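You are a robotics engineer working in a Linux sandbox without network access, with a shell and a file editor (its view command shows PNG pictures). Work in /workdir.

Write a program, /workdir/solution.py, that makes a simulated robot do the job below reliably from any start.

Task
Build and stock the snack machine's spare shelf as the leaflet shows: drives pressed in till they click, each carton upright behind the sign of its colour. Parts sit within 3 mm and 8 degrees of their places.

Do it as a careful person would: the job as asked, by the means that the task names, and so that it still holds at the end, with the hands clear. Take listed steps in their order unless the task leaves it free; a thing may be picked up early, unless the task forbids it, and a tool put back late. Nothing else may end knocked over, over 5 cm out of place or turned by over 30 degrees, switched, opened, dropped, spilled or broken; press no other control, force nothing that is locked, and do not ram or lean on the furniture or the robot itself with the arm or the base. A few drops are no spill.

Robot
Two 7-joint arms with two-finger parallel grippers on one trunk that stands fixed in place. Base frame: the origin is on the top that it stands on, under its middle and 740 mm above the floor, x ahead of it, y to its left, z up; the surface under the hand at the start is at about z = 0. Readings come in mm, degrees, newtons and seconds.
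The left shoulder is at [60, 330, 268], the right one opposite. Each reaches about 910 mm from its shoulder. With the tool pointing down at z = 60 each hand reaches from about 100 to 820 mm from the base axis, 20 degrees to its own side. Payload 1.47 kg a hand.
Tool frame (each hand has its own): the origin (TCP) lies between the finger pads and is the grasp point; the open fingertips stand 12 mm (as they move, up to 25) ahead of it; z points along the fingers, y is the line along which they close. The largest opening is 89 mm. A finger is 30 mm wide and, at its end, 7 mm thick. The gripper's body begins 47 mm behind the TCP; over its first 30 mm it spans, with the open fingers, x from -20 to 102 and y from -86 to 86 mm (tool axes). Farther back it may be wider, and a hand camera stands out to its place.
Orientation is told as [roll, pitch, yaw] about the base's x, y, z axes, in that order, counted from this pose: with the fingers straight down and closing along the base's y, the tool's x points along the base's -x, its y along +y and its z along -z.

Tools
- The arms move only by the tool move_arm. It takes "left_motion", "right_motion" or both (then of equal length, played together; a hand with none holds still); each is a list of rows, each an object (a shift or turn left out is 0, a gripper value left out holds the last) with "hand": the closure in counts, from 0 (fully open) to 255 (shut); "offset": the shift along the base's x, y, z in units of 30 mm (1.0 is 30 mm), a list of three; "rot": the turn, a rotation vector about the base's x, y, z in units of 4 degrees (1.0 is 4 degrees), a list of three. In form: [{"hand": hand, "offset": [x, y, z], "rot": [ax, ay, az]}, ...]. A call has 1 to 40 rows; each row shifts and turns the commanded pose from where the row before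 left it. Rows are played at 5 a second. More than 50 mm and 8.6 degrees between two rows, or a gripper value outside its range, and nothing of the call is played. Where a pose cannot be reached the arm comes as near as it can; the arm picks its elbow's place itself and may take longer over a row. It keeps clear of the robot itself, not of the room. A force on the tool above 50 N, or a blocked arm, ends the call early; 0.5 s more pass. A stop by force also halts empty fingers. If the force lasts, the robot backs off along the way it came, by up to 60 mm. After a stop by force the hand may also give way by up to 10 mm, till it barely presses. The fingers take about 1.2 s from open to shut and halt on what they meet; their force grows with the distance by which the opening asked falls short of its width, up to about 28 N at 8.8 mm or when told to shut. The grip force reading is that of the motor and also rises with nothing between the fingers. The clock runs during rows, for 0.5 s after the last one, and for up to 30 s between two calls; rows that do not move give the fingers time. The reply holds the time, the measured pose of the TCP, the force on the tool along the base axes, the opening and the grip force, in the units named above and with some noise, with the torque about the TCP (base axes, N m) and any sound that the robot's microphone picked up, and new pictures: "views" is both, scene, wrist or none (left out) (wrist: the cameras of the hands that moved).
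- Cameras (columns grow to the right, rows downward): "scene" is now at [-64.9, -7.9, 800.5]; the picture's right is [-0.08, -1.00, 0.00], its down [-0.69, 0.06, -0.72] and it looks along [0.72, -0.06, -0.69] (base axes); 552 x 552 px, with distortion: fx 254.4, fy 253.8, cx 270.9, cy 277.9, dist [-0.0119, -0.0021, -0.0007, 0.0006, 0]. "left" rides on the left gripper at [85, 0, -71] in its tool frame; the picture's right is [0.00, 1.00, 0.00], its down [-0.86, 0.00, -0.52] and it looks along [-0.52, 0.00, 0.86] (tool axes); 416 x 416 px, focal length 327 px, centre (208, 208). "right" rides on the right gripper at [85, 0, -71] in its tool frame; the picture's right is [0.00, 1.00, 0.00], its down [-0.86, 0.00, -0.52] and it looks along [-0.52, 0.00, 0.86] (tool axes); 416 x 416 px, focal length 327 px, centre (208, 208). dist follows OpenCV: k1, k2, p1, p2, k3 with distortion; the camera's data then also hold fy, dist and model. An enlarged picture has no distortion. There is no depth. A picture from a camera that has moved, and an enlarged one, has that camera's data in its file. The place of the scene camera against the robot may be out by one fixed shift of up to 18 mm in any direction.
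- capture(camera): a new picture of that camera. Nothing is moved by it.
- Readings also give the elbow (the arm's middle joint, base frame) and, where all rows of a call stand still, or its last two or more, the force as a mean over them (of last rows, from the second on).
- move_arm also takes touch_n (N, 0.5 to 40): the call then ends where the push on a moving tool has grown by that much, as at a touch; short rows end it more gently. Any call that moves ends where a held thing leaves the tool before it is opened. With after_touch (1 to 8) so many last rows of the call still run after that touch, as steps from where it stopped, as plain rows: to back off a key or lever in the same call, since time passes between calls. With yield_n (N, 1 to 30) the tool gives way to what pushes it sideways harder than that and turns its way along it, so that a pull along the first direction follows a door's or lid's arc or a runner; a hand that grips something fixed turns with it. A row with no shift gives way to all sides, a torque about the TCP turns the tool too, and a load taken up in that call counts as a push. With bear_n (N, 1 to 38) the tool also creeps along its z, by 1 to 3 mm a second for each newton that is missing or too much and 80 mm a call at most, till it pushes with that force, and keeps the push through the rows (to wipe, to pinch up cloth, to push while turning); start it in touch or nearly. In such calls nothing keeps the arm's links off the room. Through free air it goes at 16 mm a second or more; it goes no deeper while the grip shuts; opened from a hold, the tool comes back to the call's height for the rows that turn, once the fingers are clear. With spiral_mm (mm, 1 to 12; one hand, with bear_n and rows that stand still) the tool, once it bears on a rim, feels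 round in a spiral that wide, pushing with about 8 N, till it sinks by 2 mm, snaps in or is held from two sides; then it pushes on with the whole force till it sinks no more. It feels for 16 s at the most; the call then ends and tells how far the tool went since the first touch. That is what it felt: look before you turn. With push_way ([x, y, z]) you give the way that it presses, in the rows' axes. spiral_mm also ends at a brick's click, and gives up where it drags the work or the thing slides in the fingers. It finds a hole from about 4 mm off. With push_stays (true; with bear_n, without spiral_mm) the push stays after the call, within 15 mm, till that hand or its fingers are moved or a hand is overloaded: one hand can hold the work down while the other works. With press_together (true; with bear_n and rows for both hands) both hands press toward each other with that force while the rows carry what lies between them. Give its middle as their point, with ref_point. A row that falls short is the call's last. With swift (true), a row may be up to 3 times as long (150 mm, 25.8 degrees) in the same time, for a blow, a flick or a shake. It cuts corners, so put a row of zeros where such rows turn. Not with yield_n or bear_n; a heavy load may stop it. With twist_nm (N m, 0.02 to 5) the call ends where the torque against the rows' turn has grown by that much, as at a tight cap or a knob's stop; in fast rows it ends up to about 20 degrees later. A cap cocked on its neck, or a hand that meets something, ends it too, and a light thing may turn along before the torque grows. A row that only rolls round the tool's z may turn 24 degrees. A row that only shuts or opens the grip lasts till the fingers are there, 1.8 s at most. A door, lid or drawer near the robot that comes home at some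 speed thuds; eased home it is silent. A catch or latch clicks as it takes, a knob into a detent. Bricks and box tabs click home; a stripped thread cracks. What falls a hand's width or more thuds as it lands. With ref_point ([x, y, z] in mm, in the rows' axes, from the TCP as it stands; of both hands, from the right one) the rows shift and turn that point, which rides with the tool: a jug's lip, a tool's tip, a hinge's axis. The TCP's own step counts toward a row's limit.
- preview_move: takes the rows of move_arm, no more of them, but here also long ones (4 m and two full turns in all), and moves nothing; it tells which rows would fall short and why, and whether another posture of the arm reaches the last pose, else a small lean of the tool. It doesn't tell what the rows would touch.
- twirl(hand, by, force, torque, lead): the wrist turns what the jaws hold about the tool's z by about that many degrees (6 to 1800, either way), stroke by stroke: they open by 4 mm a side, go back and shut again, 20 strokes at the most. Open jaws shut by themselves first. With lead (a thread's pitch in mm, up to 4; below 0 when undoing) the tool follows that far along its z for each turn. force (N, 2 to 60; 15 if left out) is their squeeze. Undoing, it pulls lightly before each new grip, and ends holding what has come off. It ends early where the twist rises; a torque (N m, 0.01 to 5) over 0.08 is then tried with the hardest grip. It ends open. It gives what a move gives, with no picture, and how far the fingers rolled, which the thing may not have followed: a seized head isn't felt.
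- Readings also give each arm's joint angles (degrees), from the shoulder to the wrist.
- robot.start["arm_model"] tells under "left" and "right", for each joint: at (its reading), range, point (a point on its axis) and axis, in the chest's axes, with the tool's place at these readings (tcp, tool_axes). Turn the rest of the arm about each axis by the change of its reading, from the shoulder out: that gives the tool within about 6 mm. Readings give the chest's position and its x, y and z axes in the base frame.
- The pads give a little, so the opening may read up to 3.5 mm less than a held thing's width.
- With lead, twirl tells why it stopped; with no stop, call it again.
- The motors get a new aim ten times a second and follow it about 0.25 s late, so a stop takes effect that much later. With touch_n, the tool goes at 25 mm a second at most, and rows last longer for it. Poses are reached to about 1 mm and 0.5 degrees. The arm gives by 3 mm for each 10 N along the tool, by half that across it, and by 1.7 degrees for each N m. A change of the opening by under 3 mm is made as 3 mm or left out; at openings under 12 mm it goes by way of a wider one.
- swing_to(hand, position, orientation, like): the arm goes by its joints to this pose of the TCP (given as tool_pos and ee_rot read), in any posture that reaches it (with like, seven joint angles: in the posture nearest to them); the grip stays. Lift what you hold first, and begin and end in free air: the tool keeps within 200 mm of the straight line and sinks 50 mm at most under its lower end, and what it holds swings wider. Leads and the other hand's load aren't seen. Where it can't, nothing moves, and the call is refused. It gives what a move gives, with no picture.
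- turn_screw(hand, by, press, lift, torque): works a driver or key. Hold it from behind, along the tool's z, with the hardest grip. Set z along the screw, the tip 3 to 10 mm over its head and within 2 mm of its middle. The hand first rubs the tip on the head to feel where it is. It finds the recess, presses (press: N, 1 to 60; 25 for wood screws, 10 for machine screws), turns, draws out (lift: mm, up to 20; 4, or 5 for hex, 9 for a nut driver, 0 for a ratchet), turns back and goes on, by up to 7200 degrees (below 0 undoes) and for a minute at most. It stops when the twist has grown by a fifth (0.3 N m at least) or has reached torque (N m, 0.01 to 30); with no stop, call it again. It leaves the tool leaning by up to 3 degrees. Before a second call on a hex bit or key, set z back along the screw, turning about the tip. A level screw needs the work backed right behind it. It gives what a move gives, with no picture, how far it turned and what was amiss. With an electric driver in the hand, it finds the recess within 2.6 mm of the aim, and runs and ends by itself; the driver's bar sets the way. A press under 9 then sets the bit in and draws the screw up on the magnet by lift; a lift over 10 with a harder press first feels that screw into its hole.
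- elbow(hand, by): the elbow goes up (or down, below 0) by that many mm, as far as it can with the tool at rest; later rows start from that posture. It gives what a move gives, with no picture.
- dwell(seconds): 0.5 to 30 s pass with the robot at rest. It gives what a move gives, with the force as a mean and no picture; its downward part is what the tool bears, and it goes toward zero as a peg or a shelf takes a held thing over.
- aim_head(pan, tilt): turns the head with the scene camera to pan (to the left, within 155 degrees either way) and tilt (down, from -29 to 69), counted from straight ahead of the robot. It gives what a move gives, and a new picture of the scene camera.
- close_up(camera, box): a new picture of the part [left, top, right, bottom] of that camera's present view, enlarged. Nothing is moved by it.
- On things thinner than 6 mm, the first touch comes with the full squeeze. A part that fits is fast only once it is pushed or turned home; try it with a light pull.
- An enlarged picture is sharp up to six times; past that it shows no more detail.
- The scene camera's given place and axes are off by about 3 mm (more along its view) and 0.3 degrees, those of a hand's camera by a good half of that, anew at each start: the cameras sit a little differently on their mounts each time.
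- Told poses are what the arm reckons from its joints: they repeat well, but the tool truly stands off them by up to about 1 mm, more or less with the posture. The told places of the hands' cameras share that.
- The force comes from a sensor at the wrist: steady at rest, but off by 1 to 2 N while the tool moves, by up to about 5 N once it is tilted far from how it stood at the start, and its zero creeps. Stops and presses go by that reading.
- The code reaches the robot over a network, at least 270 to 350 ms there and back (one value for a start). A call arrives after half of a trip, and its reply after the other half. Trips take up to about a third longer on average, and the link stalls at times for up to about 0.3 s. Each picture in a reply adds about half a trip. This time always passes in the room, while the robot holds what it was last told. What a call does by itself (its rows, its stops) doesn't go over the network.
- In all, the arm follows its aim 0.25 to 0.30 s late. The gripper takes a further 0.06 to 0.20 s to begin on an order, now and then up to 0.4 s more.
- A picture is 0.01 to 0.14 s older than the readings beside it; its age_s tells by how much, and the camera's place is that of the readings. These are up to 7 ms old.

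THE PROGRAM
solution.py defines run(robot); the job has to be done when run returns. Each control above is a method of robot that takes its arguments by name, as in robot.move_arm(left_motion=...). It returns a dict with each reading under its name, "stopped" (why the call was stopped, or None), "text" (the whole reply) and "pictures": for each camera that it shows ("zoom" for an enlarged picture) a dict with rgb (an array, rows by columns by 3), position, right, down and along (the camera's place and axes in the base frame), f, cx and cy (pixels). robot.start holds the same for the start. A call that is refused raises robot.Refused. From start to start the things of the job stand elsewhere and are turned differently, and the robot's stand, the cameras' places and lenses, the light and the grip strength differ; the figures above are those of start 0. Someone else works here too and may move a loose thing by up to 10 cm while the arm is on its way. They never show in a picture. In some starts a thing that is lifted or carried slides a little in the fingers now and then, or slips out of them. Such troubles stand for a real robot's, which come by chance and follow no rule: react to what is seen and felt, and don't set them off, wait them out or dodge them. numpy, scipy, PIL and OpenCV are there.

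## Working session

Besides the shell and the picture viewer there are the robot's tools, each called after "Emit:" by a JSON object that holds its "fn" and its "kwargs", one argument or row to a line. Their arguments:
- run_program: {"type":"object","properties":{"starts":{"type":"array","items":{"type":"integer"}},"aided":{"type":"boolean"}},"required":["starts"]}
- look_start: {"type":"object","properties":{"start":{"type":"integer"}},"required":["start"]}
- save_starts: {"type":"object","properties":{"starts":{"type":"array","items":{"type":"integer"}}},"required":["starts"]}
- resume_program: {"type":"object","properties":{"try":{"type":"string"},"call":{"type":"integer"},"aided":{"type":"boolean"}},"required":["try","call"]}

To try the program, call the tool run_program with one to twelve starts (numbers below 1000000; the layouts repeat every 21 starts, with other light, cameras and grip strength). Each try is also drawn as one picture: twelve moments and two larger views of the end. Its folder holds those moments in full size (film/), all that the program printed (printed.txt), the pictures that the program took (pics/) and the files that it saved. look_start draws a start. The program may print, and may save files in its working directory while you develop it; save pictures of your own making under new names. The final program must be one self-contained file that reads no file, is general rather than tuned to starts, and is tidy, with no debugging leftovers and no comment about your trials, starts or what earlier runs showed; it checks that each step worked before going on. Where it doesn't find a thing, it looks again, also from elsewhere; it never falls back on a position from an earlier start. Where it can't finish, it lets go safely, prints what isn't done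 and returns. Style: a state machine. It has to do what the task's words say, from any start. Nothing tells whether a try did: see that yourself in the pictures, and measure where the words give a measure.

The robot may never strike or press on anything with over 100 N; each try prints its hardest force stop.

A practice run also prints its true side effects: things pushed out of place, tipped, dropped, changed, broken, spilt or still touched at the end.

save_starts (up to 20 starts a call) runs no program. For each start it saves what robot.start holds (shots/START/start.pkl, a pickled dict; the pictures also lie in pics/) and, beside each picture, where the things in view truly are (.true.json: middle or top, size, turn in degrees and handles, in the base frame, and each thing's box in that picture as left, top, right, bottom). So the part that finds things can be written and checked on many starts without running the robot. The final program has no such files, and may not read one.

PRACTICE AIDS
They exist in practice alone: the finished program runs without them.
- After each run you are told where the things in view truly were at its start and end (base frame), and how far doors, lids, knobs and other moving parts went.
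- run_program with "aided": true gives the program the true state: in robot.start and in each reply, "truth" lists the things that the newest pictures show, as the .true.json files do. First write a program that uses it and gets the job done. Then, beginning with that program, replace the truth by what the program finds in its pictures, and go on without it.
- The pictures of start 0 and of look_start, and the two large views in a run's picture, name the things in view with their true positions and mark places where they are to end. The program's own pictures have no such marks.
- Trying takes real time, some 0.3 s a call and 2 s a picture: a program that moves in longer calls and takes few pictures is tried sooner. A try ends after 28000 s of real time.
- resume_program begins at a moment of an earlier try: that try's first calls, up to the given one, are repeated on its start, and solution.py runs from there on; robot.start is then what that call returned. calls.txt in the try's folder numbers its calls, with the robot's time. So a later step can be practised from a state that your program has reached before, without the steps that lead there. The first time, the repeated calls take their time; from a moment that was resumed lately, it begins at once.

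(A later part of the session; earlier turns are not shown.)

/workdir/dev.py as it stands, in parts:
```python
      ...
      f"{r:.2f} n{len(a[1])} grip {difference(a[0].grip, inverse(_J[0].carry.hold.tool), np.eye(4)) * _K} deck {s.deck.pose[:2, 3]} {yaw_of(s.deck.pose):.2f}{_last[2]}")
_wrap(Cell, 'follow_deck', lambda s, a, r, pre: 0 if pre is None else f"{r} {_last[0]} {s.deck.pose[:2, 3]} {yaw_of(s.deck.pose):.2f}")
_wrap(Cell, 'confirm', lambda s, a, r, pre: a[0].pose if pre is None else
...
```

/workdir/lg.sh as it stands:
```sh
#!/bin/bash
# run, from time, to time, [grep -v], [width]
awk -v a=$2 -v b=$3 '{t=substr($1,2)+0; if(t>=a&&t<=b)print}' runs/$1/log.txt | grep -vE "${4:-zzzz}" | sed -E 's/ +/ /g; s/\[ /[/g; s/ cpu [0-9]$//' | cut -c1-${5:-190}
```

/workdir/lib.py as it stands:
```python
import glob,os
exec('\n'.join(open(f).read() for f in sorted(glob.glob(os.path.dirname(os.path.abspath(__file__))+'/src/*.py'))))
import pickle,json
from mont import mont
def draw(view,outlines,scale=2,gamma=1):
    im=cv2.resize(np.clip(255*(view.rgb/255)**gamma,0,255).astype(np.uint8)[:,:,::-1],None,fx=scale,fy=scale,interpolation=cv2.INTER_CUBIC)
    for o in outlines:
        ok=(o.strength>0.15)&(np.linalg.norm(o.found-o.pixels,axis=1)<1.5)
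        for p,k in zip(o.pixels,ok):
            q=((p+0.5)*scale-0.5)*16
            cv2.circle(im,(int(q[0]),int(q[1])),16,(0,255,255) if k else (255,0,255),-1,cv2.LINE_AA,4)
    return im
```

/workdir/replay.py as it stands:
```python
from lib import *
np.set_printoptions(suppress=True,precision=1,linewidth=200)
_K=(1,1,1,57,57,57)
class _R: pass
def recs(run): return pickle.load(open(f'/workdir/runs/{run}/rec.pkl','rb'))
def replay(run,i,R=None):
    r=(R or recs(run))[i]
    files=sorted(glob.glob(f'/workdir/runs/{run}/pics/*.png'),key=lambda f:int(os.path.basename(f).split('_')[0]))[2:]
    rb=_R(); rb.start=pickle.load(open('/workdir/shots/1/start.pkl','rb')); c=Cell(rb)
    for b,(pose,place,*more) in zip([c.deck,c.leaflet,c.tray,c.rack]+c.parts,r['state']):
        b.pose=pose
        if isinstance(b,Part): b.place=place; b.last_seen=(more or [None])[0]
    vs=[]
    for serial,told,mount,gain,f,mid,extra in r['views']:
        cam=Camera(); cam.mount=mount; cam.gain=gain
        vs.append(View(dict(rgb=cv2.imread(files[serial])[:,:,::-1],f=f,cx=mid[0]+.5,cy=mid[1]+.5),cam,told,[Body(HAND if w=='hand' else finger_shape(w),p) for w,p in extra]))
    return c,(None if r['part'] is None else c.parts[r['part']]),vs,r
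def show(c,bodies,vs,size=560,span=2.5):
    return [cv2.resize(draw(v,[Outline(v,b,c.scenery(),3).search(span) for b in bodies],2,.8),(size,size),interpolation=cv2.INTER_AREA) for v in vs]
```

```bash
cd /workdir && grep -E "follow_deck|calibrate" runs/013_start12/log.txt | sed -E 's/ +/ /g; s/follow_deck //; s/True //' | awk 'NR<4||(NR>12&&NR<34)' | tr '\n' ';'; echo; ./lg.sh 013_start12 488 512 "follow_deck|confirm"; cat > t1.py <<'E'
from replay import *
c,p,vs,r=replay('013_start12',66)
ims=show(c,[c.deck],vs,520)
c,p,vs,r=replay('013_start10',103)
ims+=show(c,[p],vs,520)
cv2.imwrite('v/a.png',np.hstack(ims))
E
python t1.py
```

```text
[30 #12] calibrate 0.92 [-1.2 -2. -0.3 -0.1 -0. 0. ] [532.5 13.5];[51 #20] calibrate 0.95 [ 1.4 -0.3 -0.2 -0.2 0.1 -0.1] [532.3 13.6];[51 #20] calibrate 0.96 [-11.6 -1.4 -3.2 -0.1 -0.1 -0.1] [532.3 13.6];[261 #116] r36 0.99 [531.9 13.8] 4.77;[331 #145] r41 0.9 [532.3 13.7] 4.66;[337 #149] r43 0.94 [532.1 13.8] 4.66;[348 #155] r45 1.0 [532.3 13.7] 4.72;[372 #166] r48 0.93 [532. 14.] 4.71;[379 #170] r50 0.96 [532. 14.1] 4.73;[389 #176] r52 0.93 [531.9 14. ] 4.71;[482 #220] r64 0.5 [533. 6.6] 4.72;[488 #224] r66 0.48 [533. 6.3] 4.71;[496 #229] r68 0.49 [533.1 6.4] 4.73;[503 #234] r70 0.49 [533. 6.5] 4.80;[511 #239] r72 0.5 [533. 6.5] 4.75;[518 #244] r74 0.51 [533. 6.6] 4.74;[525 #249] r76 0.51 [532.9 6.1] 4.70;[569 #270] r83 0.47 [532.8 6.7] 4.78;[576 #274] r85 0.44 [532.8 6.3] 4.81;[583 #279] r87 0.44 [532.9 6.3] 4.80;[591 #284] r89 0.44 [532.8 6.6] 4.87;[598 #289] r91 0.45 [532.9 6.5] 4.78;[606 #294] r93 0.45 [532.8 6.3] 4.80;[613 #299] r95 0.45 [533. 6.5] 4.81;
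[488 #224] sight_load r67 0.99 n2 grip [1.1 -0.2 -0.1 0.2 -0.2 0.2] deck [533. 6.4] 4.72 | err [0.3 0.2 -1.3] tilt 1 yaw 5.0
[488 #224] ALIGN > INSERT
[494 #226] touch left at [430.3 -22.7 75.8] short [0.7 -0.4 24.8] F [0. -0.1 1.2] T [0.01, 0.04, 0.0]
[495 #227] INSERT > ALIGN off seat [-0.4 1.2 20.4] F [0.1 0.3 -0.5]
[496 #229] sight_load r69 1.00 n2 grip [1.5 -0. -0.6 0.2 -0.6 0.1] deck [533.1 6.5] 4.75 | err [-0.1 -0.3 -0.9] tilt 1 yaw 5.0
[496 #229] ALIGN > INSERT
[501 #231] touch left at [429.7 -22.6 75.8] short [0.5 -0.4 25.3] F [0.2 1. 1.8] T [0.06, 0.01, 0.01]
[502 #232] INSERT > ALIGN off seat [-0.5 -0.3 20.1] F [0.2 0. -0.6]
[503 #234] sight_load r71 0.99 n2 grip [1.3 -0.1 -0.4 0.2 -0.5 0.2] deck [533. 6.5] 4.79 | err [0.7 0.6 -0.4] tilt 1 yaw 5.0
[503 #234] ALIGN > INSERT
[508 #236] touch left at [431.4 -22.7 75.5] short [0.5 -0.5 24.8] F [0.1 -0.2 1.4] T [-0.02, 0.05, 0.0]
[510 #237] INSERT > ALIGN off seat [0.9 1.2 20.6] F [0.1 0.2 -0.7]
[511 #239] sight_load r73 1.00 n2 grip [1.2 -0.1 -0.4 0.2 -0.4 0.2] deck [533. 6.6] 4.75 | err [0.4 -0. -0.7] tilt 0 yaw 5.0
[511 #239] ALIGN > INSERT
```

View /workdir/v/a.png

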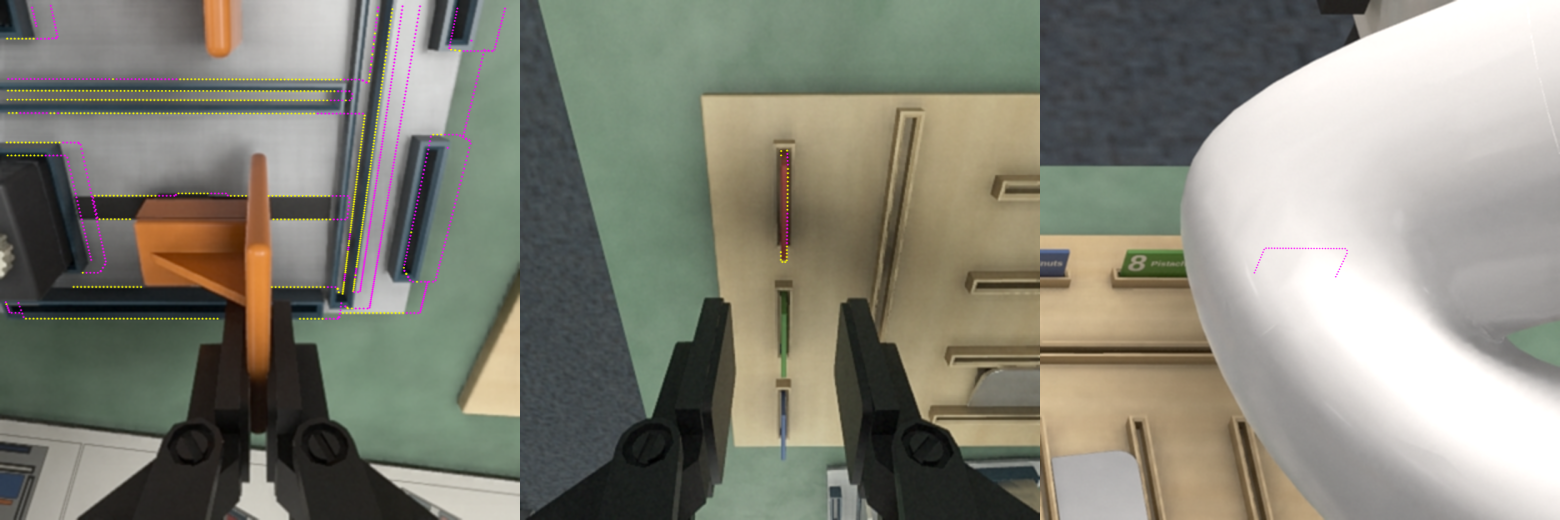

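```bash
cd /workdir && wc src/*.py && cat src/a_geom.py src/b_view.py src/c_things.py
```

```text
   219    965   8411 src/a_geom.py
   228   1428  12057 src/b_view.py
   181   1289   9232 src/c_things.py
   230   1538  12408 src/d_find.py
   197   1090   9555 src/e_arm.py
   311   2085  16955 src/f_plan.py
   333   2120  17819 src/g_cell.py
   341   1635  15738 src/h_job.py
  2040  12150 102175 total
import collections
import copy
import enum
import functools
import itertools
import math

import cv2
import numpy as np
from scipy.ndimage import maximum_filter1d
from scipy.spatial import ConvexHull
from scipy.spatial.distance import cdist
from scipy.spatial.transform import Rotation

# ---------------------------------------------------------------- poses (4 x 4, mm)

X, Y, Z = np.eye(3)
DOWN = np.diag([-1.0, 1.0, -1.0])


def turn(axis, degrees):
    """Rotation matrix about a unit axis."""
    return cv2.Rodrigues(np.asarray(axis, float) * math.radians(degrees))[0]


def frame(place=(0, 0, 0), axes=None):
    pose = np.eye(4)
    pose[:3, 3] = place
    if axes is not None:
        pose[:3, :3] = axes
    return pose


def flat(x, y, z, yaw):
    return frame((x, y, z), turn(Z, yaw))


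def inverse(pose):
    return frame(-pose[:3, :3].T @ pose[:3, 3], pose[:3, :3].T)


def apply(pose, points):
    return np.asarray(points, float) @ pose[:3, :3].T + pose[:3, 3]


def shifted(pose, by):
    return frame(pose[:3, 3] + by, pose[:3, :3])


def nudged(pose, step):
    """The pose after a small step (shift, rotation vector in radians) along its own axes."""
    return pose @ frame(step[:3], cv2.Rodrigues(np.asarray(step[3:6], float))[0])


def rotvec(axes):
    return Rotation.from_matrix(axes).as_rotvec()


def angle_of(axes):
    return math.degrees(math.acos(min(1.0, max(-1.0, (np.trace(axes[:3, :3]) - 1) / 2))))


def angle_between(a, b):
    return math.degrees(math.acos(min(1.0, max(-1.0, float(np.dot(a, b))))))


def yaw_of(pose):
    return math.degrees(math.atan2(pose[1, 0], pose[0, 0]))


def wrap(degrees):
    return (degrees + 180) % 360 - 180


def unit(vector):
    return vector / max(np.linalg.norm(vector), 1e-9)


def aligning(a, b):
    """Smallest rotation that takes the unit vector a to b."""
    axis = np.cross(a, b)
    if np.linalg.norm(axis) < 1e-9:
        return np.eye(3) if np.dot(a, b) > 0 else turn(unit(np.cross(a, X if abs(a[0]) < 0.9 else Y)), 180)
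    return turn(unit(axis), angle_between(a, b))


def tool_axes(yaw, pitch=0.0, roll=0.0):
    return Rotation.from_euler("xyz", [roll, pitch, yaw], degrees=True).as_matrix() @ DOWN


# ---------------------------------------------------------------- solids

def box(x, y, z, bevel=0.0):
    """Corners of a box given by three ranges, its edges bevelled if asked."""
    corners = np.array(list(itertools.product(x, y, z)), float)
    if not bevel:
        return corners
    inward = np.sign(corners.mean(0) - corners) * bevel
    return np.vstack([corners + inward * (1 - axis) for axis in np.eye(3)])


def block(centre, size, bevel=0.0):
    return box(*[(c - s / 2, c + s / 2) for c, s in zip(centre, size)], bevel=bevel)


def socket(x, y, inner, wall, floor, height, lead_in):
    """The four walls of a rectangular socket whose inner rim is chamfered."""
    profile = [(wall, floor), (wall, floor + height), (lead_in, floor + height),
               (0, floor + height - lead_in), (0, floor)]
    corners = [(1, 1), (-1, 1), (-1, -1), (1, -1), (1, 1)]
    return [np.array([(x + sx * (inner[0] / 2 + out), y + sy * (inner[1] / 2 + out), z)
                      for sx, sy in pair for out, z in profile])
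            for pair in zip(corners, corners[1:])]


class Shape:
    """A solid made of convex pieces, each given as (material, corner points)."""

    def __init__(self, pieces):
        self.materials = [material for material, _ in pieces]
        self.corners = [np.asarray(points, float) for _, points in pieces]
        self.vertices = np.vstack(self.corners)
        self.low, self.high = self.vertices.min(0), self.vertices.max(0)
        self.centre = (self.low + self.high) / 2
        self.radius = np.linalg.norm(self.vertices - self.centre, axis=1).max()
        self.planes, edges, sides, owners, first = [], [], [], [], 0
        for index, points in enumerate(self.corners):
            planes = []
            for plane in ConvexHull(points).equations:
                if not any(np.abs(plane - other).max() < 1e-5 for other in planes):
                    planes.append(plane)
            planes = np.array(planes)
            on = np.abs(points @ planes[:, :3].T + planes[:, 3]) < 1e-4
            for i, j in itertools.combinations(range(len(points)), 2):
                shared = np.flatnonzero(on[i] & on[j])
                if len(shared) == 2:
                    edges.append((first + i, first + j))
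                    sides.append(planes[shared])
                    owners.append(index)
            self.planes.append(planes)
            first += len(points)
        self.edges, self.edge_planes, self.edge_piece = np.array(edges), np.array(sides), np.array(owners)
        self.piece_low = np.array([points.min(0) for points in self.corners])
        self.piece_high = np.array([points.max(0) for points in self.corners])

    def cast(self, origin, rays):
        """Distance along each unit ray to the solid, and the piece that it meets."""
        reach, met = np.full(len(rays), np.inf), np.full(len(rays), -1)
        with np.errstate(divide="ignore", invalid="ignore"):
            slow = 1 / rays.T
            for index, planes in enumerate(self.planes):
                a = (self.piece_low[index] - origin)[:, None] * slow
                b = (self.piece_high[index] - origin)[:, None] * slow
                near = np.flatnonzero(np.minimum(a, b).max(0) <= np.maximum(a, b).min(0))
                if not len(near):
                    continue
                rate = planes[:, :3] @ rays[near].T
                at = -(planes[:, :3] @ origin + planes[:, 3])[:, None] / rate
                enter = np.where(rate < 0, at, -np.inf).max(0)
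                leave = np.where(rate >= 0, at, np.inf).min(0)
                hit = (enter < leave) & (enter > 0) & (enter < reach[near])
                reach[near[hit]], met[near[hit]] = enter[hit], index
        return reach, met

    def gap(self, points, within=30.0):
        """Least distance of points from the solid (negative inside), capped at `within`."""
        least = within
        points = points[np.all((points > self.low - within) & (points < self.high + within), axis=1)]
        if not len(points):
            return least
        low, high = points.min(0), points.max(0)
        for index in np.flatnonzero(np.all((self.piece_low - within < high) & (self.piece_high + within > low), axis=1)):
            planes = self.planes[index]
            least = min(least, (planes[:, :3] @ points.T + planes[:, 3:]).max(0).min())
        return least

    def skin(self):
        """Points all over the surface, a few mm apart."""
        lines = [np.linspace(a, b, int(np.linalg.norm(b - a) / 3) + 2) for a, b in self.vertices[self.edges]]
        for planes, low, high in zip(self.planes, self.piece_low, self.piece_high):
            grid = np.stack(np.meshgrid(*[np.arange(a, b + 8, 8) for a, b in zip(low, high)]), -1).reshape(-1, 3)
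            heights = grid @ planes[:, :3].T + planes[:, 3]
            near = np.abs(heights.max(1)) < 4
            points = grid[near] - planes[heights[near].argmax(1), :3] * heights[near].max(1)[:, None]
            lines.append(points[(points @ planes[:, :3].T + planes[:, 3]).max(1) < 0.01])
        return np.vstack(lines)


class Body:
    """A shape at a pose."""

    def __init__(self, shape, pose, name=""):
        self.shape, self.pose, self.name = shape, pose, name

    @property
    def centre(self):
        return apply(self.pose, self.shape.centre)

    @property
    def vertices(self):
        return apply(self.pose, self.shape.vertices)


def cast(bodies, origin, rays):
    """First hit of each ray: distance, index of the body (-1 for none) and its material."""
    reach, met = np.full(len(rays), np.inf), np.full(len(rays), -1)
    material = np.full(len(rays), -1)
    for index, body in enumerate(bodies):
        to = body.centre - origin
        near = np.flatnonzero(to @ to - (rays @ to) ** 2 < body.shape.radius ** 2)
        if not len(near):
            continue
        t, piece = body.shape.cast(apply(inverse(body.pose), origin), rays[near] @ body.pose[:3, :3])
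        hit = t < reach[near]
        reach[near[hit]], met[near[hit]] = t[hit], index
        material[near[hit]] = np.array([MATERIAL[name] for name in body.shape.materials])[piece[hit]]
    return reach, met, material


# ---------------------------------------------------------------- pictures

COLOURS = {"table": (100, 124, 102), "wood": (190, 168, 129), "plate": (168, 170, 168), "rim": (48, 61, 68),
           "black": (59, 58, 56), "gear": (220, 220, 200), "orange": (154, 85, 38), "red": (150, 50, 45),
           "green": (75, 125, 58), "blue": (58, 80, 122), "white": (205, 200, 190), "steel": (165, 162, 152),
           "paper": (190, 190, 184), "stand": (140, 138, 132), "finger": (35, 35, 32), "unknown": (128, 128, 128)}
MATERIAL = {name: index for index, name in enumerate(COLOURS)}
LABELS = ("other", "table", "wood", "orange", "red", "green", "blue", "rim", "dark", "light", "hidden")

# How much a pixel with each label speaks for or against a material.
SUPPORT = {"wood": {"wood": 1, "table": -1, "light": -0.3, "rim": -0.5},
           "plate": {"light": 1, "table": -1, "wood": -1, "rim": -0.3, "dark": -0.5},
           "rim": {"rim": 1, "dark": 0.7, "light": -0.3, "table": -1, "wood": -1},
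           "black": {"dark": 1, "rim": 0.2, "light": -0.5, "table": -1, "wood": -1},
           "gear": {"light": 2, "dark": -1, "table": -1, "wood": -0.3},
           "white": {"light": 1, "table": -1, "wood": -0.3, "rim": -0.5, "dark": -0.5},
           "steel": {"light": 1, "other": 0.5, "table": -0.3, "wood": -0.1, "rim": -0.3},
           "paper": {"light": 1, "other": 0.5, "table": -1, "wood": -1},
           "stand": {"light": 1, "other": 1, "dark": 1, "table": -1, "wood": -1},
           "orange": {"orange": 1, "table": -1, "wood": -1, "light": -0.7, "rim": -0.5, "dark": -0.2}}
SUPPORT.update({colour: {colour: 1, "table": -1, "wood": -0.7, "rim": -0.3} for colour in ("red", "green", "blue")})
SUPPORT = {name: np.float32([values.get(label, 0) for label in LABELS]) for name, values in SUPPORT.items()}


def tones(rgb):
    """Two hue coordinates that ignore shading, and a weakly weighted brightness."""
    logs = np.log(np.asarray(rgb, np.float32) + 12)
    return np.stack([logs[..., 0] - logs[..., 1], logs[..., 2] - logs[..., 1], 0.45 * logs.mean(-1)], -1)


TONES = tones(list(COLOURS.values()))


def label_colours(rgb):
    """The index in LABELS of each pixel's colour."""
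    warm, cold, bright = np.moveaxis(tones(rgb), -1, 0)
    hue, depth = np.degrees(np.arctan2(cold, warm)), np.hypot(warm, cold)
    rules = {"red": (hue > -30) & (hue < 10) & (depth > 0.35),
             "orange": (hue > -68) & (hue < -30) & (depth > 0.5),
             "green": (hue > -145) & (hue < -92) & (cold < -0.36),
             "blue": (hue > 100) & (hue < 140) & (depth > 0.17),
             "table": (np.hypot(warm + 0.19, cold + 0.18) < 0.11) & (bright > 1.75),
             "rim": (hue > 140) & (depth > 0.09) & (bright < 2.2),
             "wood": (hue > np.where(bright > 2.3, -115, -85)) & (hue < -50) & (depth > 0.17) & (bright > 1.95),
             "dark": (depth < 0.22) & (bright < 2.1),
             "light": (depth < 0.17) & (bright > 2.15)}
    return np.select(list(rules.values()), [LABELS.index(name) for name in rules], 0).astype(np.uint8)


def paint(canvas, points, value):
    """Fill the convex hull of these points."""
    cv2.fillConvexPoly(canvas, cv2.convexHull(np.int32(np.round(points * 8))), int(value), shift=3)


def told_pose(picture):
    u, _, vt = np.linalg.svd(np.column_stack([picture["right"], picture["down"], picture["along"]]))
    return frame(picture["position"], u @ vt)


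class Camera:
    """What is known of one camera: how it sits on its mount, and its colour cast."""

    def __init__(self):
        self.mount, self.gain = np.eye(4), np.ones(3, np.float32)

    def balance(self, rgb):
        """The picture in true colours, judged by the green of the table where enough of it shows."""
        coarse = cv2.resize(rgb, None, fx=0.25, fy=0.25, interpolation=cv2.INTER_AREA).reshape(-1, 3)
        hues, centre = tones(coarse * self.gain)[:, :2], TONES[0, :2]
        for radius in (0.16, 0.1, 0.08):
            green = (np.linalg.norm(hues - centre, axis=1) < radius) & (coarse[:, 1] > 60)
            if green.mean() < 0.04:
                return rgb * self.gain
            centre = np.median(hues[green], axis=0)
        self.gain = np.float32(COLOURS["table"]) / np.percentile(coarse[green], 55, axis=0).astype(np.float32)
        return rgb * self.gain


class View:
    """A picture with its camera's pose. `extra` are bodies that were in sight only then, such as fingers."""

    def __init__(self, picture, camera, told, extra=()):
        self.camera, self.told = camera, told
        self.f, self.middle = picture["f"], np.array([picture["cx"], picture["cy"]]) - 0.5
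        self.rgb = camera.balance(cv2.GaussianBlur(np.asarray(picture["rgb"], np.float32), (0, 0), 0.7))
        self.size = np.array(self.rgb.shape[1::-1])
        self.extra = list(extra)
        self._labels = None

    @property
    def pose(self):
        return self.told @ self.camera.mount

    @property
    def labels(self):
        if self._labels is None:
            self._labels = label_colours(self.rgb)
        return self._labels

    def cover(self, bodies, grow=0):
        """Mask of the pixels that these bodies take up."""
        mask = np.zeros(self.rgb.shape[:2], np.uint8)
        for body in bodies:
            for corners in body.shape.corners:
                points = apply(body.pose, corners)
                if self.local(points)[:, 2].max() > 5:
                    paint(mask, np.clip(self.project(points), -4000, 4000), 1)
        return (cv2.dilate(mask, np.ones((2 * grow + 1,) * 2, np.uint8)) if grow else mask) > 0

    @property
    def origin(self):
        return self.pose[:3, 3]

    def local(self, points):
        return (np.asarray(points, float) - self.origin) @ self.pose[:3, :3]

    def project(self, points):
        local = self.local(points)
        return self.middle + self.f * local[..., :2] / np.maximum(local[..., 2:], 1.0)

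    def rays(self, pixels):
        pixels = np.asarray(pixels, float)
        local = np.concatenate([(pixels - self.middle) / self.f, np.ones(pixels.shape[:-1] + (1,))], -1)
        return local / np.linalg.norm(local, axis=-1, keepdims=True) @ self.pose[:3, :3].T

    def on_level(self, pixels, z):
        rays = self.rays(pixels)
< truncated 36 characters >((z - self.origin[2]) / np.minimum(rays[..., 2:], -1e-3))

    def inside(self, pixels, margin=0):
        return np.all((pixels >= margin) & (pixels <= self.size - 1 - margin), axis=-1)

    def sample(self, pixels):
        pixels = np.asarray(pixels, np.float32)
        grid = pixels.reshape(len(pixels), -1, 2)
        parts = [cv2.remap(self.rgb, part[..., 0], part[..., 1], cv2.INTER_LINEAR, borderMode=cv2.BORDER_REPLICATE)
                 for part in np.array_split(grid, len(grid) // 30000 + 1)]
        return np.concatenate(parts).reshape(pixels.shape[:-1] + (3,))


class Outline:
    """The points of a body's outline that a view should show, and where the picture has them."""

    def __init__(self, view, body, others, spacing=4.0):
        self.view, shape = view, body.shape
        eye = apply(inverse(body.pose), view.origin)
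        facing = shape.edge_planes[..., :3] @ eye + shape.edge_planes[..., 3] > 0
        edges = np.flatnonzero(facing[:, 0] != facing[:, 1])
        ends = apply(body.pose, shape.vertices[shape.edges[edges]])
        ahead = view.local(ends)[..., 2].min(1) > 10
        edges, pixels = edges[ahead], view.project(ends[ahead])
        along = pixels[:, 1] - pixels[:, 0]
        length = np.maximum(np.linalg.norm(along, axis=1), 1e-6)
        counts = np.minimum((length / spacing + 0.5).astype(int), 250)
        row = np.repeat(np.arange(len(edges)), counts)
        share = (np.arange(len(row)) - np.repeat(np.cumsum(counts) - counts, counts) + 0.5) / counts[row]
        edge = edges[row]
        a, b = shape.vertices[shape.edges[edge]].transpose(1, 0, 2)
        points = a + (b - a) * share[:, None]
        world = apply(body.pose, points)
        at = view.project(world)
        normal = (along / length[:, None])[row] @ np.array([[0, 1.0], [-1.0, 0]])
        outward = shape.edge_planes[edge][..., :3].sum(1) @ body.pose[:3, :3].T
        normal *= np.where(np.sum((view.project(world + 0.2 * outward) - at) * normal, 1) < 0, -1, 1)[:, None]
        keep = np.flatnonzero(view.inside(at, 4))
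        bodies = [body] + [other for other in others + (view.extra if body.shape is not FINGERTIPS else []) if other is not body]
        probes = np.concatenate([at[keep] + normal[keep] * out for out in (-0.3, 1.0, 2.5)])
        reach, met, material = (v.reshape(3, -1) for v in cast(bodies, view.origin, view.rays(probes)))
        depth = np.linalg.norm(world[keep] - view.origin, axis=1)
        own = np.array([MATERIAL[name] for name in shape.materials])[shape.edge_piece[edge[keep]]]
        seen = (met[0] == 0) & (material[0] == own) & (reach[0] > depth - 12)
        seen &= (material[1] != own) & (material[1] == material[2])
        seen &= np.all((met[1:] == 0) | (reach[1:] > depth - 5), axis=0)
        seen &= ~((material[1] == MATERIAL["finger"]) & (own == MATERIAL["black"]))
        if body.shape is FINGERTIPS:
            seen &= points[keep, 2] > -2
        keep = keep[seen]
        self.points, self.pixels, self.normals = points[keep], at[keep], normal[keep]
        self.edge, self.share = edge[keep], share[keep]
        self.inner, self.outer = own[seen], material[1][seen]
        self.found, self.strength = self.pixels, np.zeros(len(keep))

    def search(self, span):
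        """Along each normal, find the step in colour that the two materials should make."""
        if not len(self.points):
            return self
        steps = np.arange(-span - 1.5, span + 1.6, 0.5)
        rgb = self.view.sample(self.pixels[:, None] + self.normals[:, None] * steps[:, None])
        tone = tones(rgb)
        change = tone[:, 4:] - tone[:, :-4]
        expected = TONES[self.outer] - TONES[self.inner]
        size = np.linalg.norm(expected, axis=1)
        score = np.einsum("ijk,ik->ij", change, expected / np.maximum(size, 1e-6)[:, None])
        vague = [MATERIAL["steel"], MATERIAL["stand"], MATERIAL["unknown"], -1]
        free = np.isin(self.inner, vague) | np.isin(self.outer, vague)
        score[free] = np.linalg.norm(change[free], axis=-1)
        score /= np.where(free, 0.3, np.maximum(size, 0.15))[:, None]
        offsets = steps[2:-2]
        peak = np.zeros(score.shape, bool)
        peak[:, 1:-1] = (score[:, 1:-1] >= score[:, :-2]) & (score[:, 1:-1] > score[:, 2:])
        best = np.argmax(np.where(peak, score * (1 - 0.4 * (offsets / span) ** 2), -1), axis=1)
        rows = np.arange(len(best))
        self.strength = np.where(peak[rows, best], score[rows, best], 0)
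        contrast = np.linalg.norm(rgb[:, 4:] - rgb[:, :-4], axis=-1)
        window = np.abs(offsets - offsets[best][:, None]) <= 1.6
        mass = (contrast * window) ** 4 + 1e-9 * window
        self.found = self.pixels + self.normals * ((mass @ offsets) / mass.sum(1))[:, None]
        return self

    def misses(self, pose):
        """Signed distance (px) of each outline point, at this pose of the body, from its edge."""
        return np.sum((self.view.project(apply(pose, self.points)) - self.found) * self.normals, axis=1)

    def slopes(self, pose, about):
        """Change of the misses with a small shift and turn of the body, given in the frame `about`."""
        world = apply(pose, self.points)
        local = self.view.local(world)
        slope = np.column_stack([self.normals, -np.sum(self.normals * local[:, :2], 1) / local[:, 2]])
        slope = slope * self.view.f / local[:, 2:] @ self.view.pose[:3, :3].T @ about[:3, :3]
        return np.hstack([slope, np.cross(apply(inverse(about), world), slope)])

    def weights(self, misses, scale):
        return np.clip((self.strength - 0.1) / 0.2, 0, 1) / (1 + (misses / scale) ** 2) ** 2

    def agreement(self, pose, within=1.5):
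        return (self.strength > 0.15) & (np.abs(self.misses(pose)) < within)


# ---------------------------------------------------------------- the things of the job

LANE_PITCH = 85.1
LANES = (-LANE_PITCH, 0.0, LANE_PITCH)
LANE_COLOURS = ("red", "green", "blue")
TOP, SEAT, TRAY_TOP = 6.0, 6.6, 8.0  # heights of the deck's floor, of what stands on it and of both trays

# Places in the deck's frame: x runs from left to right as seen from the front, y to the back.
PLACES = {"drive": [flat(x, 64.2, SEAT, 0) for x in LANES],
          "pusher": [flat(x, -2.3, SEAT, 0) for x in LANES],
          "divider": [flat(k * LANE_PITCH, 13.1, SEAT, 90) for k in (-1.5, -0.5, 0.5, 1.5)],
          "guard": [flat(0, -63.1, SEAT, 0)],
          "sign": [flat(x, -88.2, SEAT, 0) for x in LANES],
          "carton": [flat(x, -40.0, SEAT, 0) for x in LANES]}
BUILD_ORDER = ("drive", "pusher", "divider", "guard", "sign", "carton")

# Slots of the rack tray, in its own frame.
RACKS = {"divider": [flat(-70, y, TRAY_TOP, 0) for y in (90, 30, -30, -90)],
         "guard": [flat(50, 0, TRAY_TOP, 90)],
         "sign": [flat(110, y, TRAY_TOP, 90) for y in (85, 0, -85)]}


# The leaflet's sheet in the frame of its stand: x to the reader's right, y up the sheet.
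BOARD = frame((0, 0, 4), np.column_stack([Y, turn(Y, -30) @ Z, turn(Y, -30) @ X]))
PLAN_PANEL = ((75, 205), (10, 90))  # the part of the sheet that shows the finished shelf from above


def deck_shape():
    pieces = [("plate", box((-137.5, 137.5), (-95, 95), (3.5, TOP)))]
    walls = socket(0, -63.1, (251.4, 5.2), 2.5, TOP, 9, 1.5)
    for x in LANES:
        walls += socket(x, 64.2, (45.3, 31.3), 3, TOP, 8, 1.5) + socket(x, -88.2, (52.2, 4.8), 2.6, TOP, 10, 1.5)
        peg = np.vstack([block((x, 2, 11.2), (12, 20, 10.4)), block((x, 2, 19), (7, 15, 0))[::2]])
        pieces += [("black", peg), ("black", box((x - 5, x + 5), (-56, 45), (TOP, TOP + 0.2)))]
    for place in PLACES["divider"]:
        walls += socket(place[0, 3], 13.1, (4.2, 131.6), 2.5, TOP, 11, 1.5)
    return Shape(pieces + [("rim", wall) for wall in walls])


def rack_tray_shape():
    pieces = [box((-150, 150), (-135, 135), (0, TRAY_TOP))]
    for kind, inner in (("divider", (134, 7)), ("guard", (254, 8)), ("sign", (54, 7))):
        for slot in RACKS[kind]:
            pieces += [apply(slot, wall) for wall in socket(0, 0, inner, 2, 0, 8, 0.1)]
    return Shape([("wood", points) for points in pieces])


def drive_shape():
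    ring = [(11.6 * math.cos(a), 11.6 * math.sin(a), z) for a in np.arange(12) * math.pi / 6 for z in (34, 39)]
    return Shape([("black", box((-22, 22), (-15, 15), (0, 34), bevel=1.1)), ("gear", ring)])


def pusher_shape():
    rib = [(x, y, z) for x in (-1.5, 1.5) for y, z in ((-15.2, 17.3), (16.5, 17.3), (-15.2, 44))]
    return Shape([("orange", box((-28, 28), (-20, -15.2), (0.2, 62.2), bevel=1.1)),
                  ("orange", box((-11.6, 11.6), (-15.2, 20), (0, 17.3))), ("orange", rib)])


def divider_shape():
    arc = [(53 + 12 * math.cos(a), 36 + 12 * math.sin(a)) for a in np.linspace(0, math.pi / 2, 4)]
    return Shape([("steel", [(side * x, y, z) for side in (-1, 1) for y in (-1.5, 1.5) for x, z in arc + [(65, 0)]])])


def leaflet_shape():
    board = apply(BOARD, box((-210, 210), (0, 297), (-3, 0)))
    ribs = [[(x, y + side, z) for side in (-2, 2) for x, z in ((-10, 3), (-180, 3), (-120, 195))] for y in (-128, 128)]
    return Shape([("stand", box((-195, -4), (-210, 210), (0, 3))), ("stand", ribs[0]), ("stand", ribs[1]), ("paper", board)])


def gap_to_sheet(leaflet, points):
    local = apply(inverse(leaflet.pose @ BOARD), points)
    return np.linalg.norm(local - np.clip(local, (-210, 0, -3), (210, 297, 0)), axis=1).min()


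def slab(material, length, thickness, height):
    return Shape([(material, block((0, 0, height / 2), (length, thickness, height)))])


TABLE = Body(Shape([("table", box((-150, 702), (-750, 750), (-20, 0)))]), np.eye(4), "table")
WORKTOP = np.array([(200, -680), (705, 680)])  # corners of the area in which things are looked for
DECK = deck_shape()
LEAFLET = leaflet_shape()
RACK_TRAY = rack_tray_shape()
PLAIN_TRAY = Shape([("wood", box((-150, 150), (-135, 135), (0, TRAY_TOP)))])

UPRIGHT, ON_FRONT, ON_BACK = np.eye(3), turn(X, 90), turn(X, -90)
ON_SIDES, UPSIDE_DOWN = [turn(Y, 90), turn(Y, -90)], turn(X, 180)


class Kind:
    """A sort of part. Its frame has the origin in the middle of its underside and -y to the front.

    Each of its `faces` is a pair of flats to pinch: (axis across them, ranges of the box between them, dislike).
    `rests` are the ways it can lie, and `rim` is how far it has to sink to reach its place.
    """

    def __init__(self, name, shapes, faces, rests, rim, reversible=True):
        self.name, self.shapes, self.faces, self.rests, self.rim = name, shapes, faces, rests, rim
        self.flips = [np.eye(4), flat(0, 0, 0, 180)] if reversible else [np.eye(4)]
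        self.shape, self.thin = next(iter(shapes.values())), name in RACKS


def flats(shape, *dislikes):
    """The pairs of faces of a shape's first piece, across x, y and z."""
    ranges = np.column_stack([shape.piece_low[0], shape.piece_high[0]])
    return [(axis, ranges, dislike) for axis, dislike in enumerate(dislikes) if dislike is not None]


DRIVE, PUSHER, DIVIDER, GUARD = drive_shape(), pusher_shape(), divider_shape(), slab("white", 250, 3.8, 34)
SIGNS = {colour: slab(colour, 50, 3, 28) for colour in LANE_COLOURS}
CARTONS = {colour: slab(colour, 65.8, 29.6, 95) for colour in LANE_COLOURS}
KINDS = {kind.name: kind for kind in (
    Kind("drive", {"black": DRIVE}, flats(DRIVE, 0.2, 0) + [(2, np.array([(-9, 9), (-9, 9), (0, 39)]), 1)],
         [UPRIGHT, ON_FRONT, ON_SIDES[0], UPSIDE_DOWN], rim=8),
    Kind("pusher", {"orange": PUSHER}, flats(PUSHER, 1.5, 0) + [(0, np.array([(-11.6, 11.6), (-15, 20), (0, 17.3)]), 0.5)],
         [UPRIGHT, ON_FRONT, turn(X, -119.6), turn(X, 25) @ ON_SIDES[0], turn(X, 25) @ ON_SIDES[1]],
         rim=13, reversible=False),
    Kind("divider", {"steel": DIVIDER}, flats(DIVIDER, None, 0), [UPRIGHT, ON_FRONT], rim=11),
    Kind("guard", {"white": GUARD}, flats(GUARD, None, 0), [UPRIGHT, ON_FRONT], rim=9),
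    Kind("sign", SIGNS, flats(SIGNS["red"], None, 0), [UPRIGHT, ON_FRONT], rim=10),
    Kind("carton", CARTONS, flats(CARTONS["red"], 1, 0), [UPRIGHT, ON_FRONT, ON_SIDES[0]], rim=62))}


class Part(Body):
    """A part of the kit. Its pose is None while it is not known where it is."""

    def __init__(self, kind, colour, pose=None):
        super().__init__(kind.shapes[colour], pose, f"{colour} {kind.name}" if len(kind.shapes) > 1 else kind.name)
        self.kind, self.colour = kind, colour
        self.place = None  # its place in the deck's frame, once it is fitted
        self.last_seen = None

    def lose(self):
        self.last_seen, self.pose, self.place = self.centre * (1, 1, 0) + 25 * Z, None, None


# ---------------------------------------------------------------- the gripper

WIDEST = 88.8
CAMERA_PLACE, CAMERA_ALONG = np.array([85.0, 0, -71]), np.array([-0.5168, 0, 0.8561])
FINGERTIPS = Shape([("finger", points * (1, side, 1)) for side in (-1, 1) for points in (
    box((-13.75, 14), (44.35, 47), (-20, 10.75)), box((-14, 15), (46.4, 52.4), (-20, 11.45)))])  # fully open
HAND = Shape([("finger", points) for points in (  # palm, plug, camera, bracket and wrist, with a little to spare
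    np.vstack([box((-25, 33), (-52, 52), (-45, -46)), box((-41, 41), (-48, 48), (-150, -130))]),
    box((-63, -30), (-20, 20), (-128, -76)),
    box((71, 115), (-17, 17), (-105, -61)),
    np.vstack([box((35, 40), (-10, 10), (-134, -113)), box((80, 85), (-10, 10), (-104, -84))]),
    box((-50, 50), (-50, 50), (-250, -150), bevel=12))])


def tip_length(width):
    """How far the fingertips stand ahead of the TCP at this opening."""
    return math.sqrt(54 ** 2 - (width / 2 - 9.4) ** 2) - 28.8


@functools.cache
def finger_shape(width):
    """The fingers with their links at this opening, in the tool's frame."""
    half, tip = width / 2, tip_length(width)
    knuckle = [np.interp(width, (0, 30, 59, 89), values) for values in ((49, 63, 74, 83), (-38, -44, -52, -66))]
    joint = box((-14, 14), (half + 2, half + 18), (tip - 53, tip - 39))
    pieces = [box((-15, 15), (half, half + 8), (tip - 39, tip)),
              box((-11, 11), (half + 8, half + 13), (tip - 39, tip - 11)),
              np.vstack([joint, box((-14, 14), (9, 22), (-60, -48))]),
              np.vstack([joint, box((-8, 8), (knuckle[0] - 10, knuckle[0] + 1), (knuckle[1] - 14, knuckle[1] + 2))])]
    return Shape([("finger", points * (1, side, 1)) for side in (-1, 1) for points in pieces])


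@functools.cache
def gripper_points(width, opening):
    """Points of the whole gripper as its fingers move between these two openings."""
    return np.vstack([finger_shape(width).skin, finger_shape(opening).skin, HAND.skin])


@functools.cache
def gripper_corners(width):
    """A few of the gripper's outermost points: enough to rule out most poses that it can't take."""
    return np.vstack([np.vstack([corners[:8] for corners in finger_shape(width).corners[::4]]),
                      np.vstack([corners[8:] for corners in finger_shape(width).corners[3::4]]),
                      HAND.corners[0], HAND.corners[2]])
```

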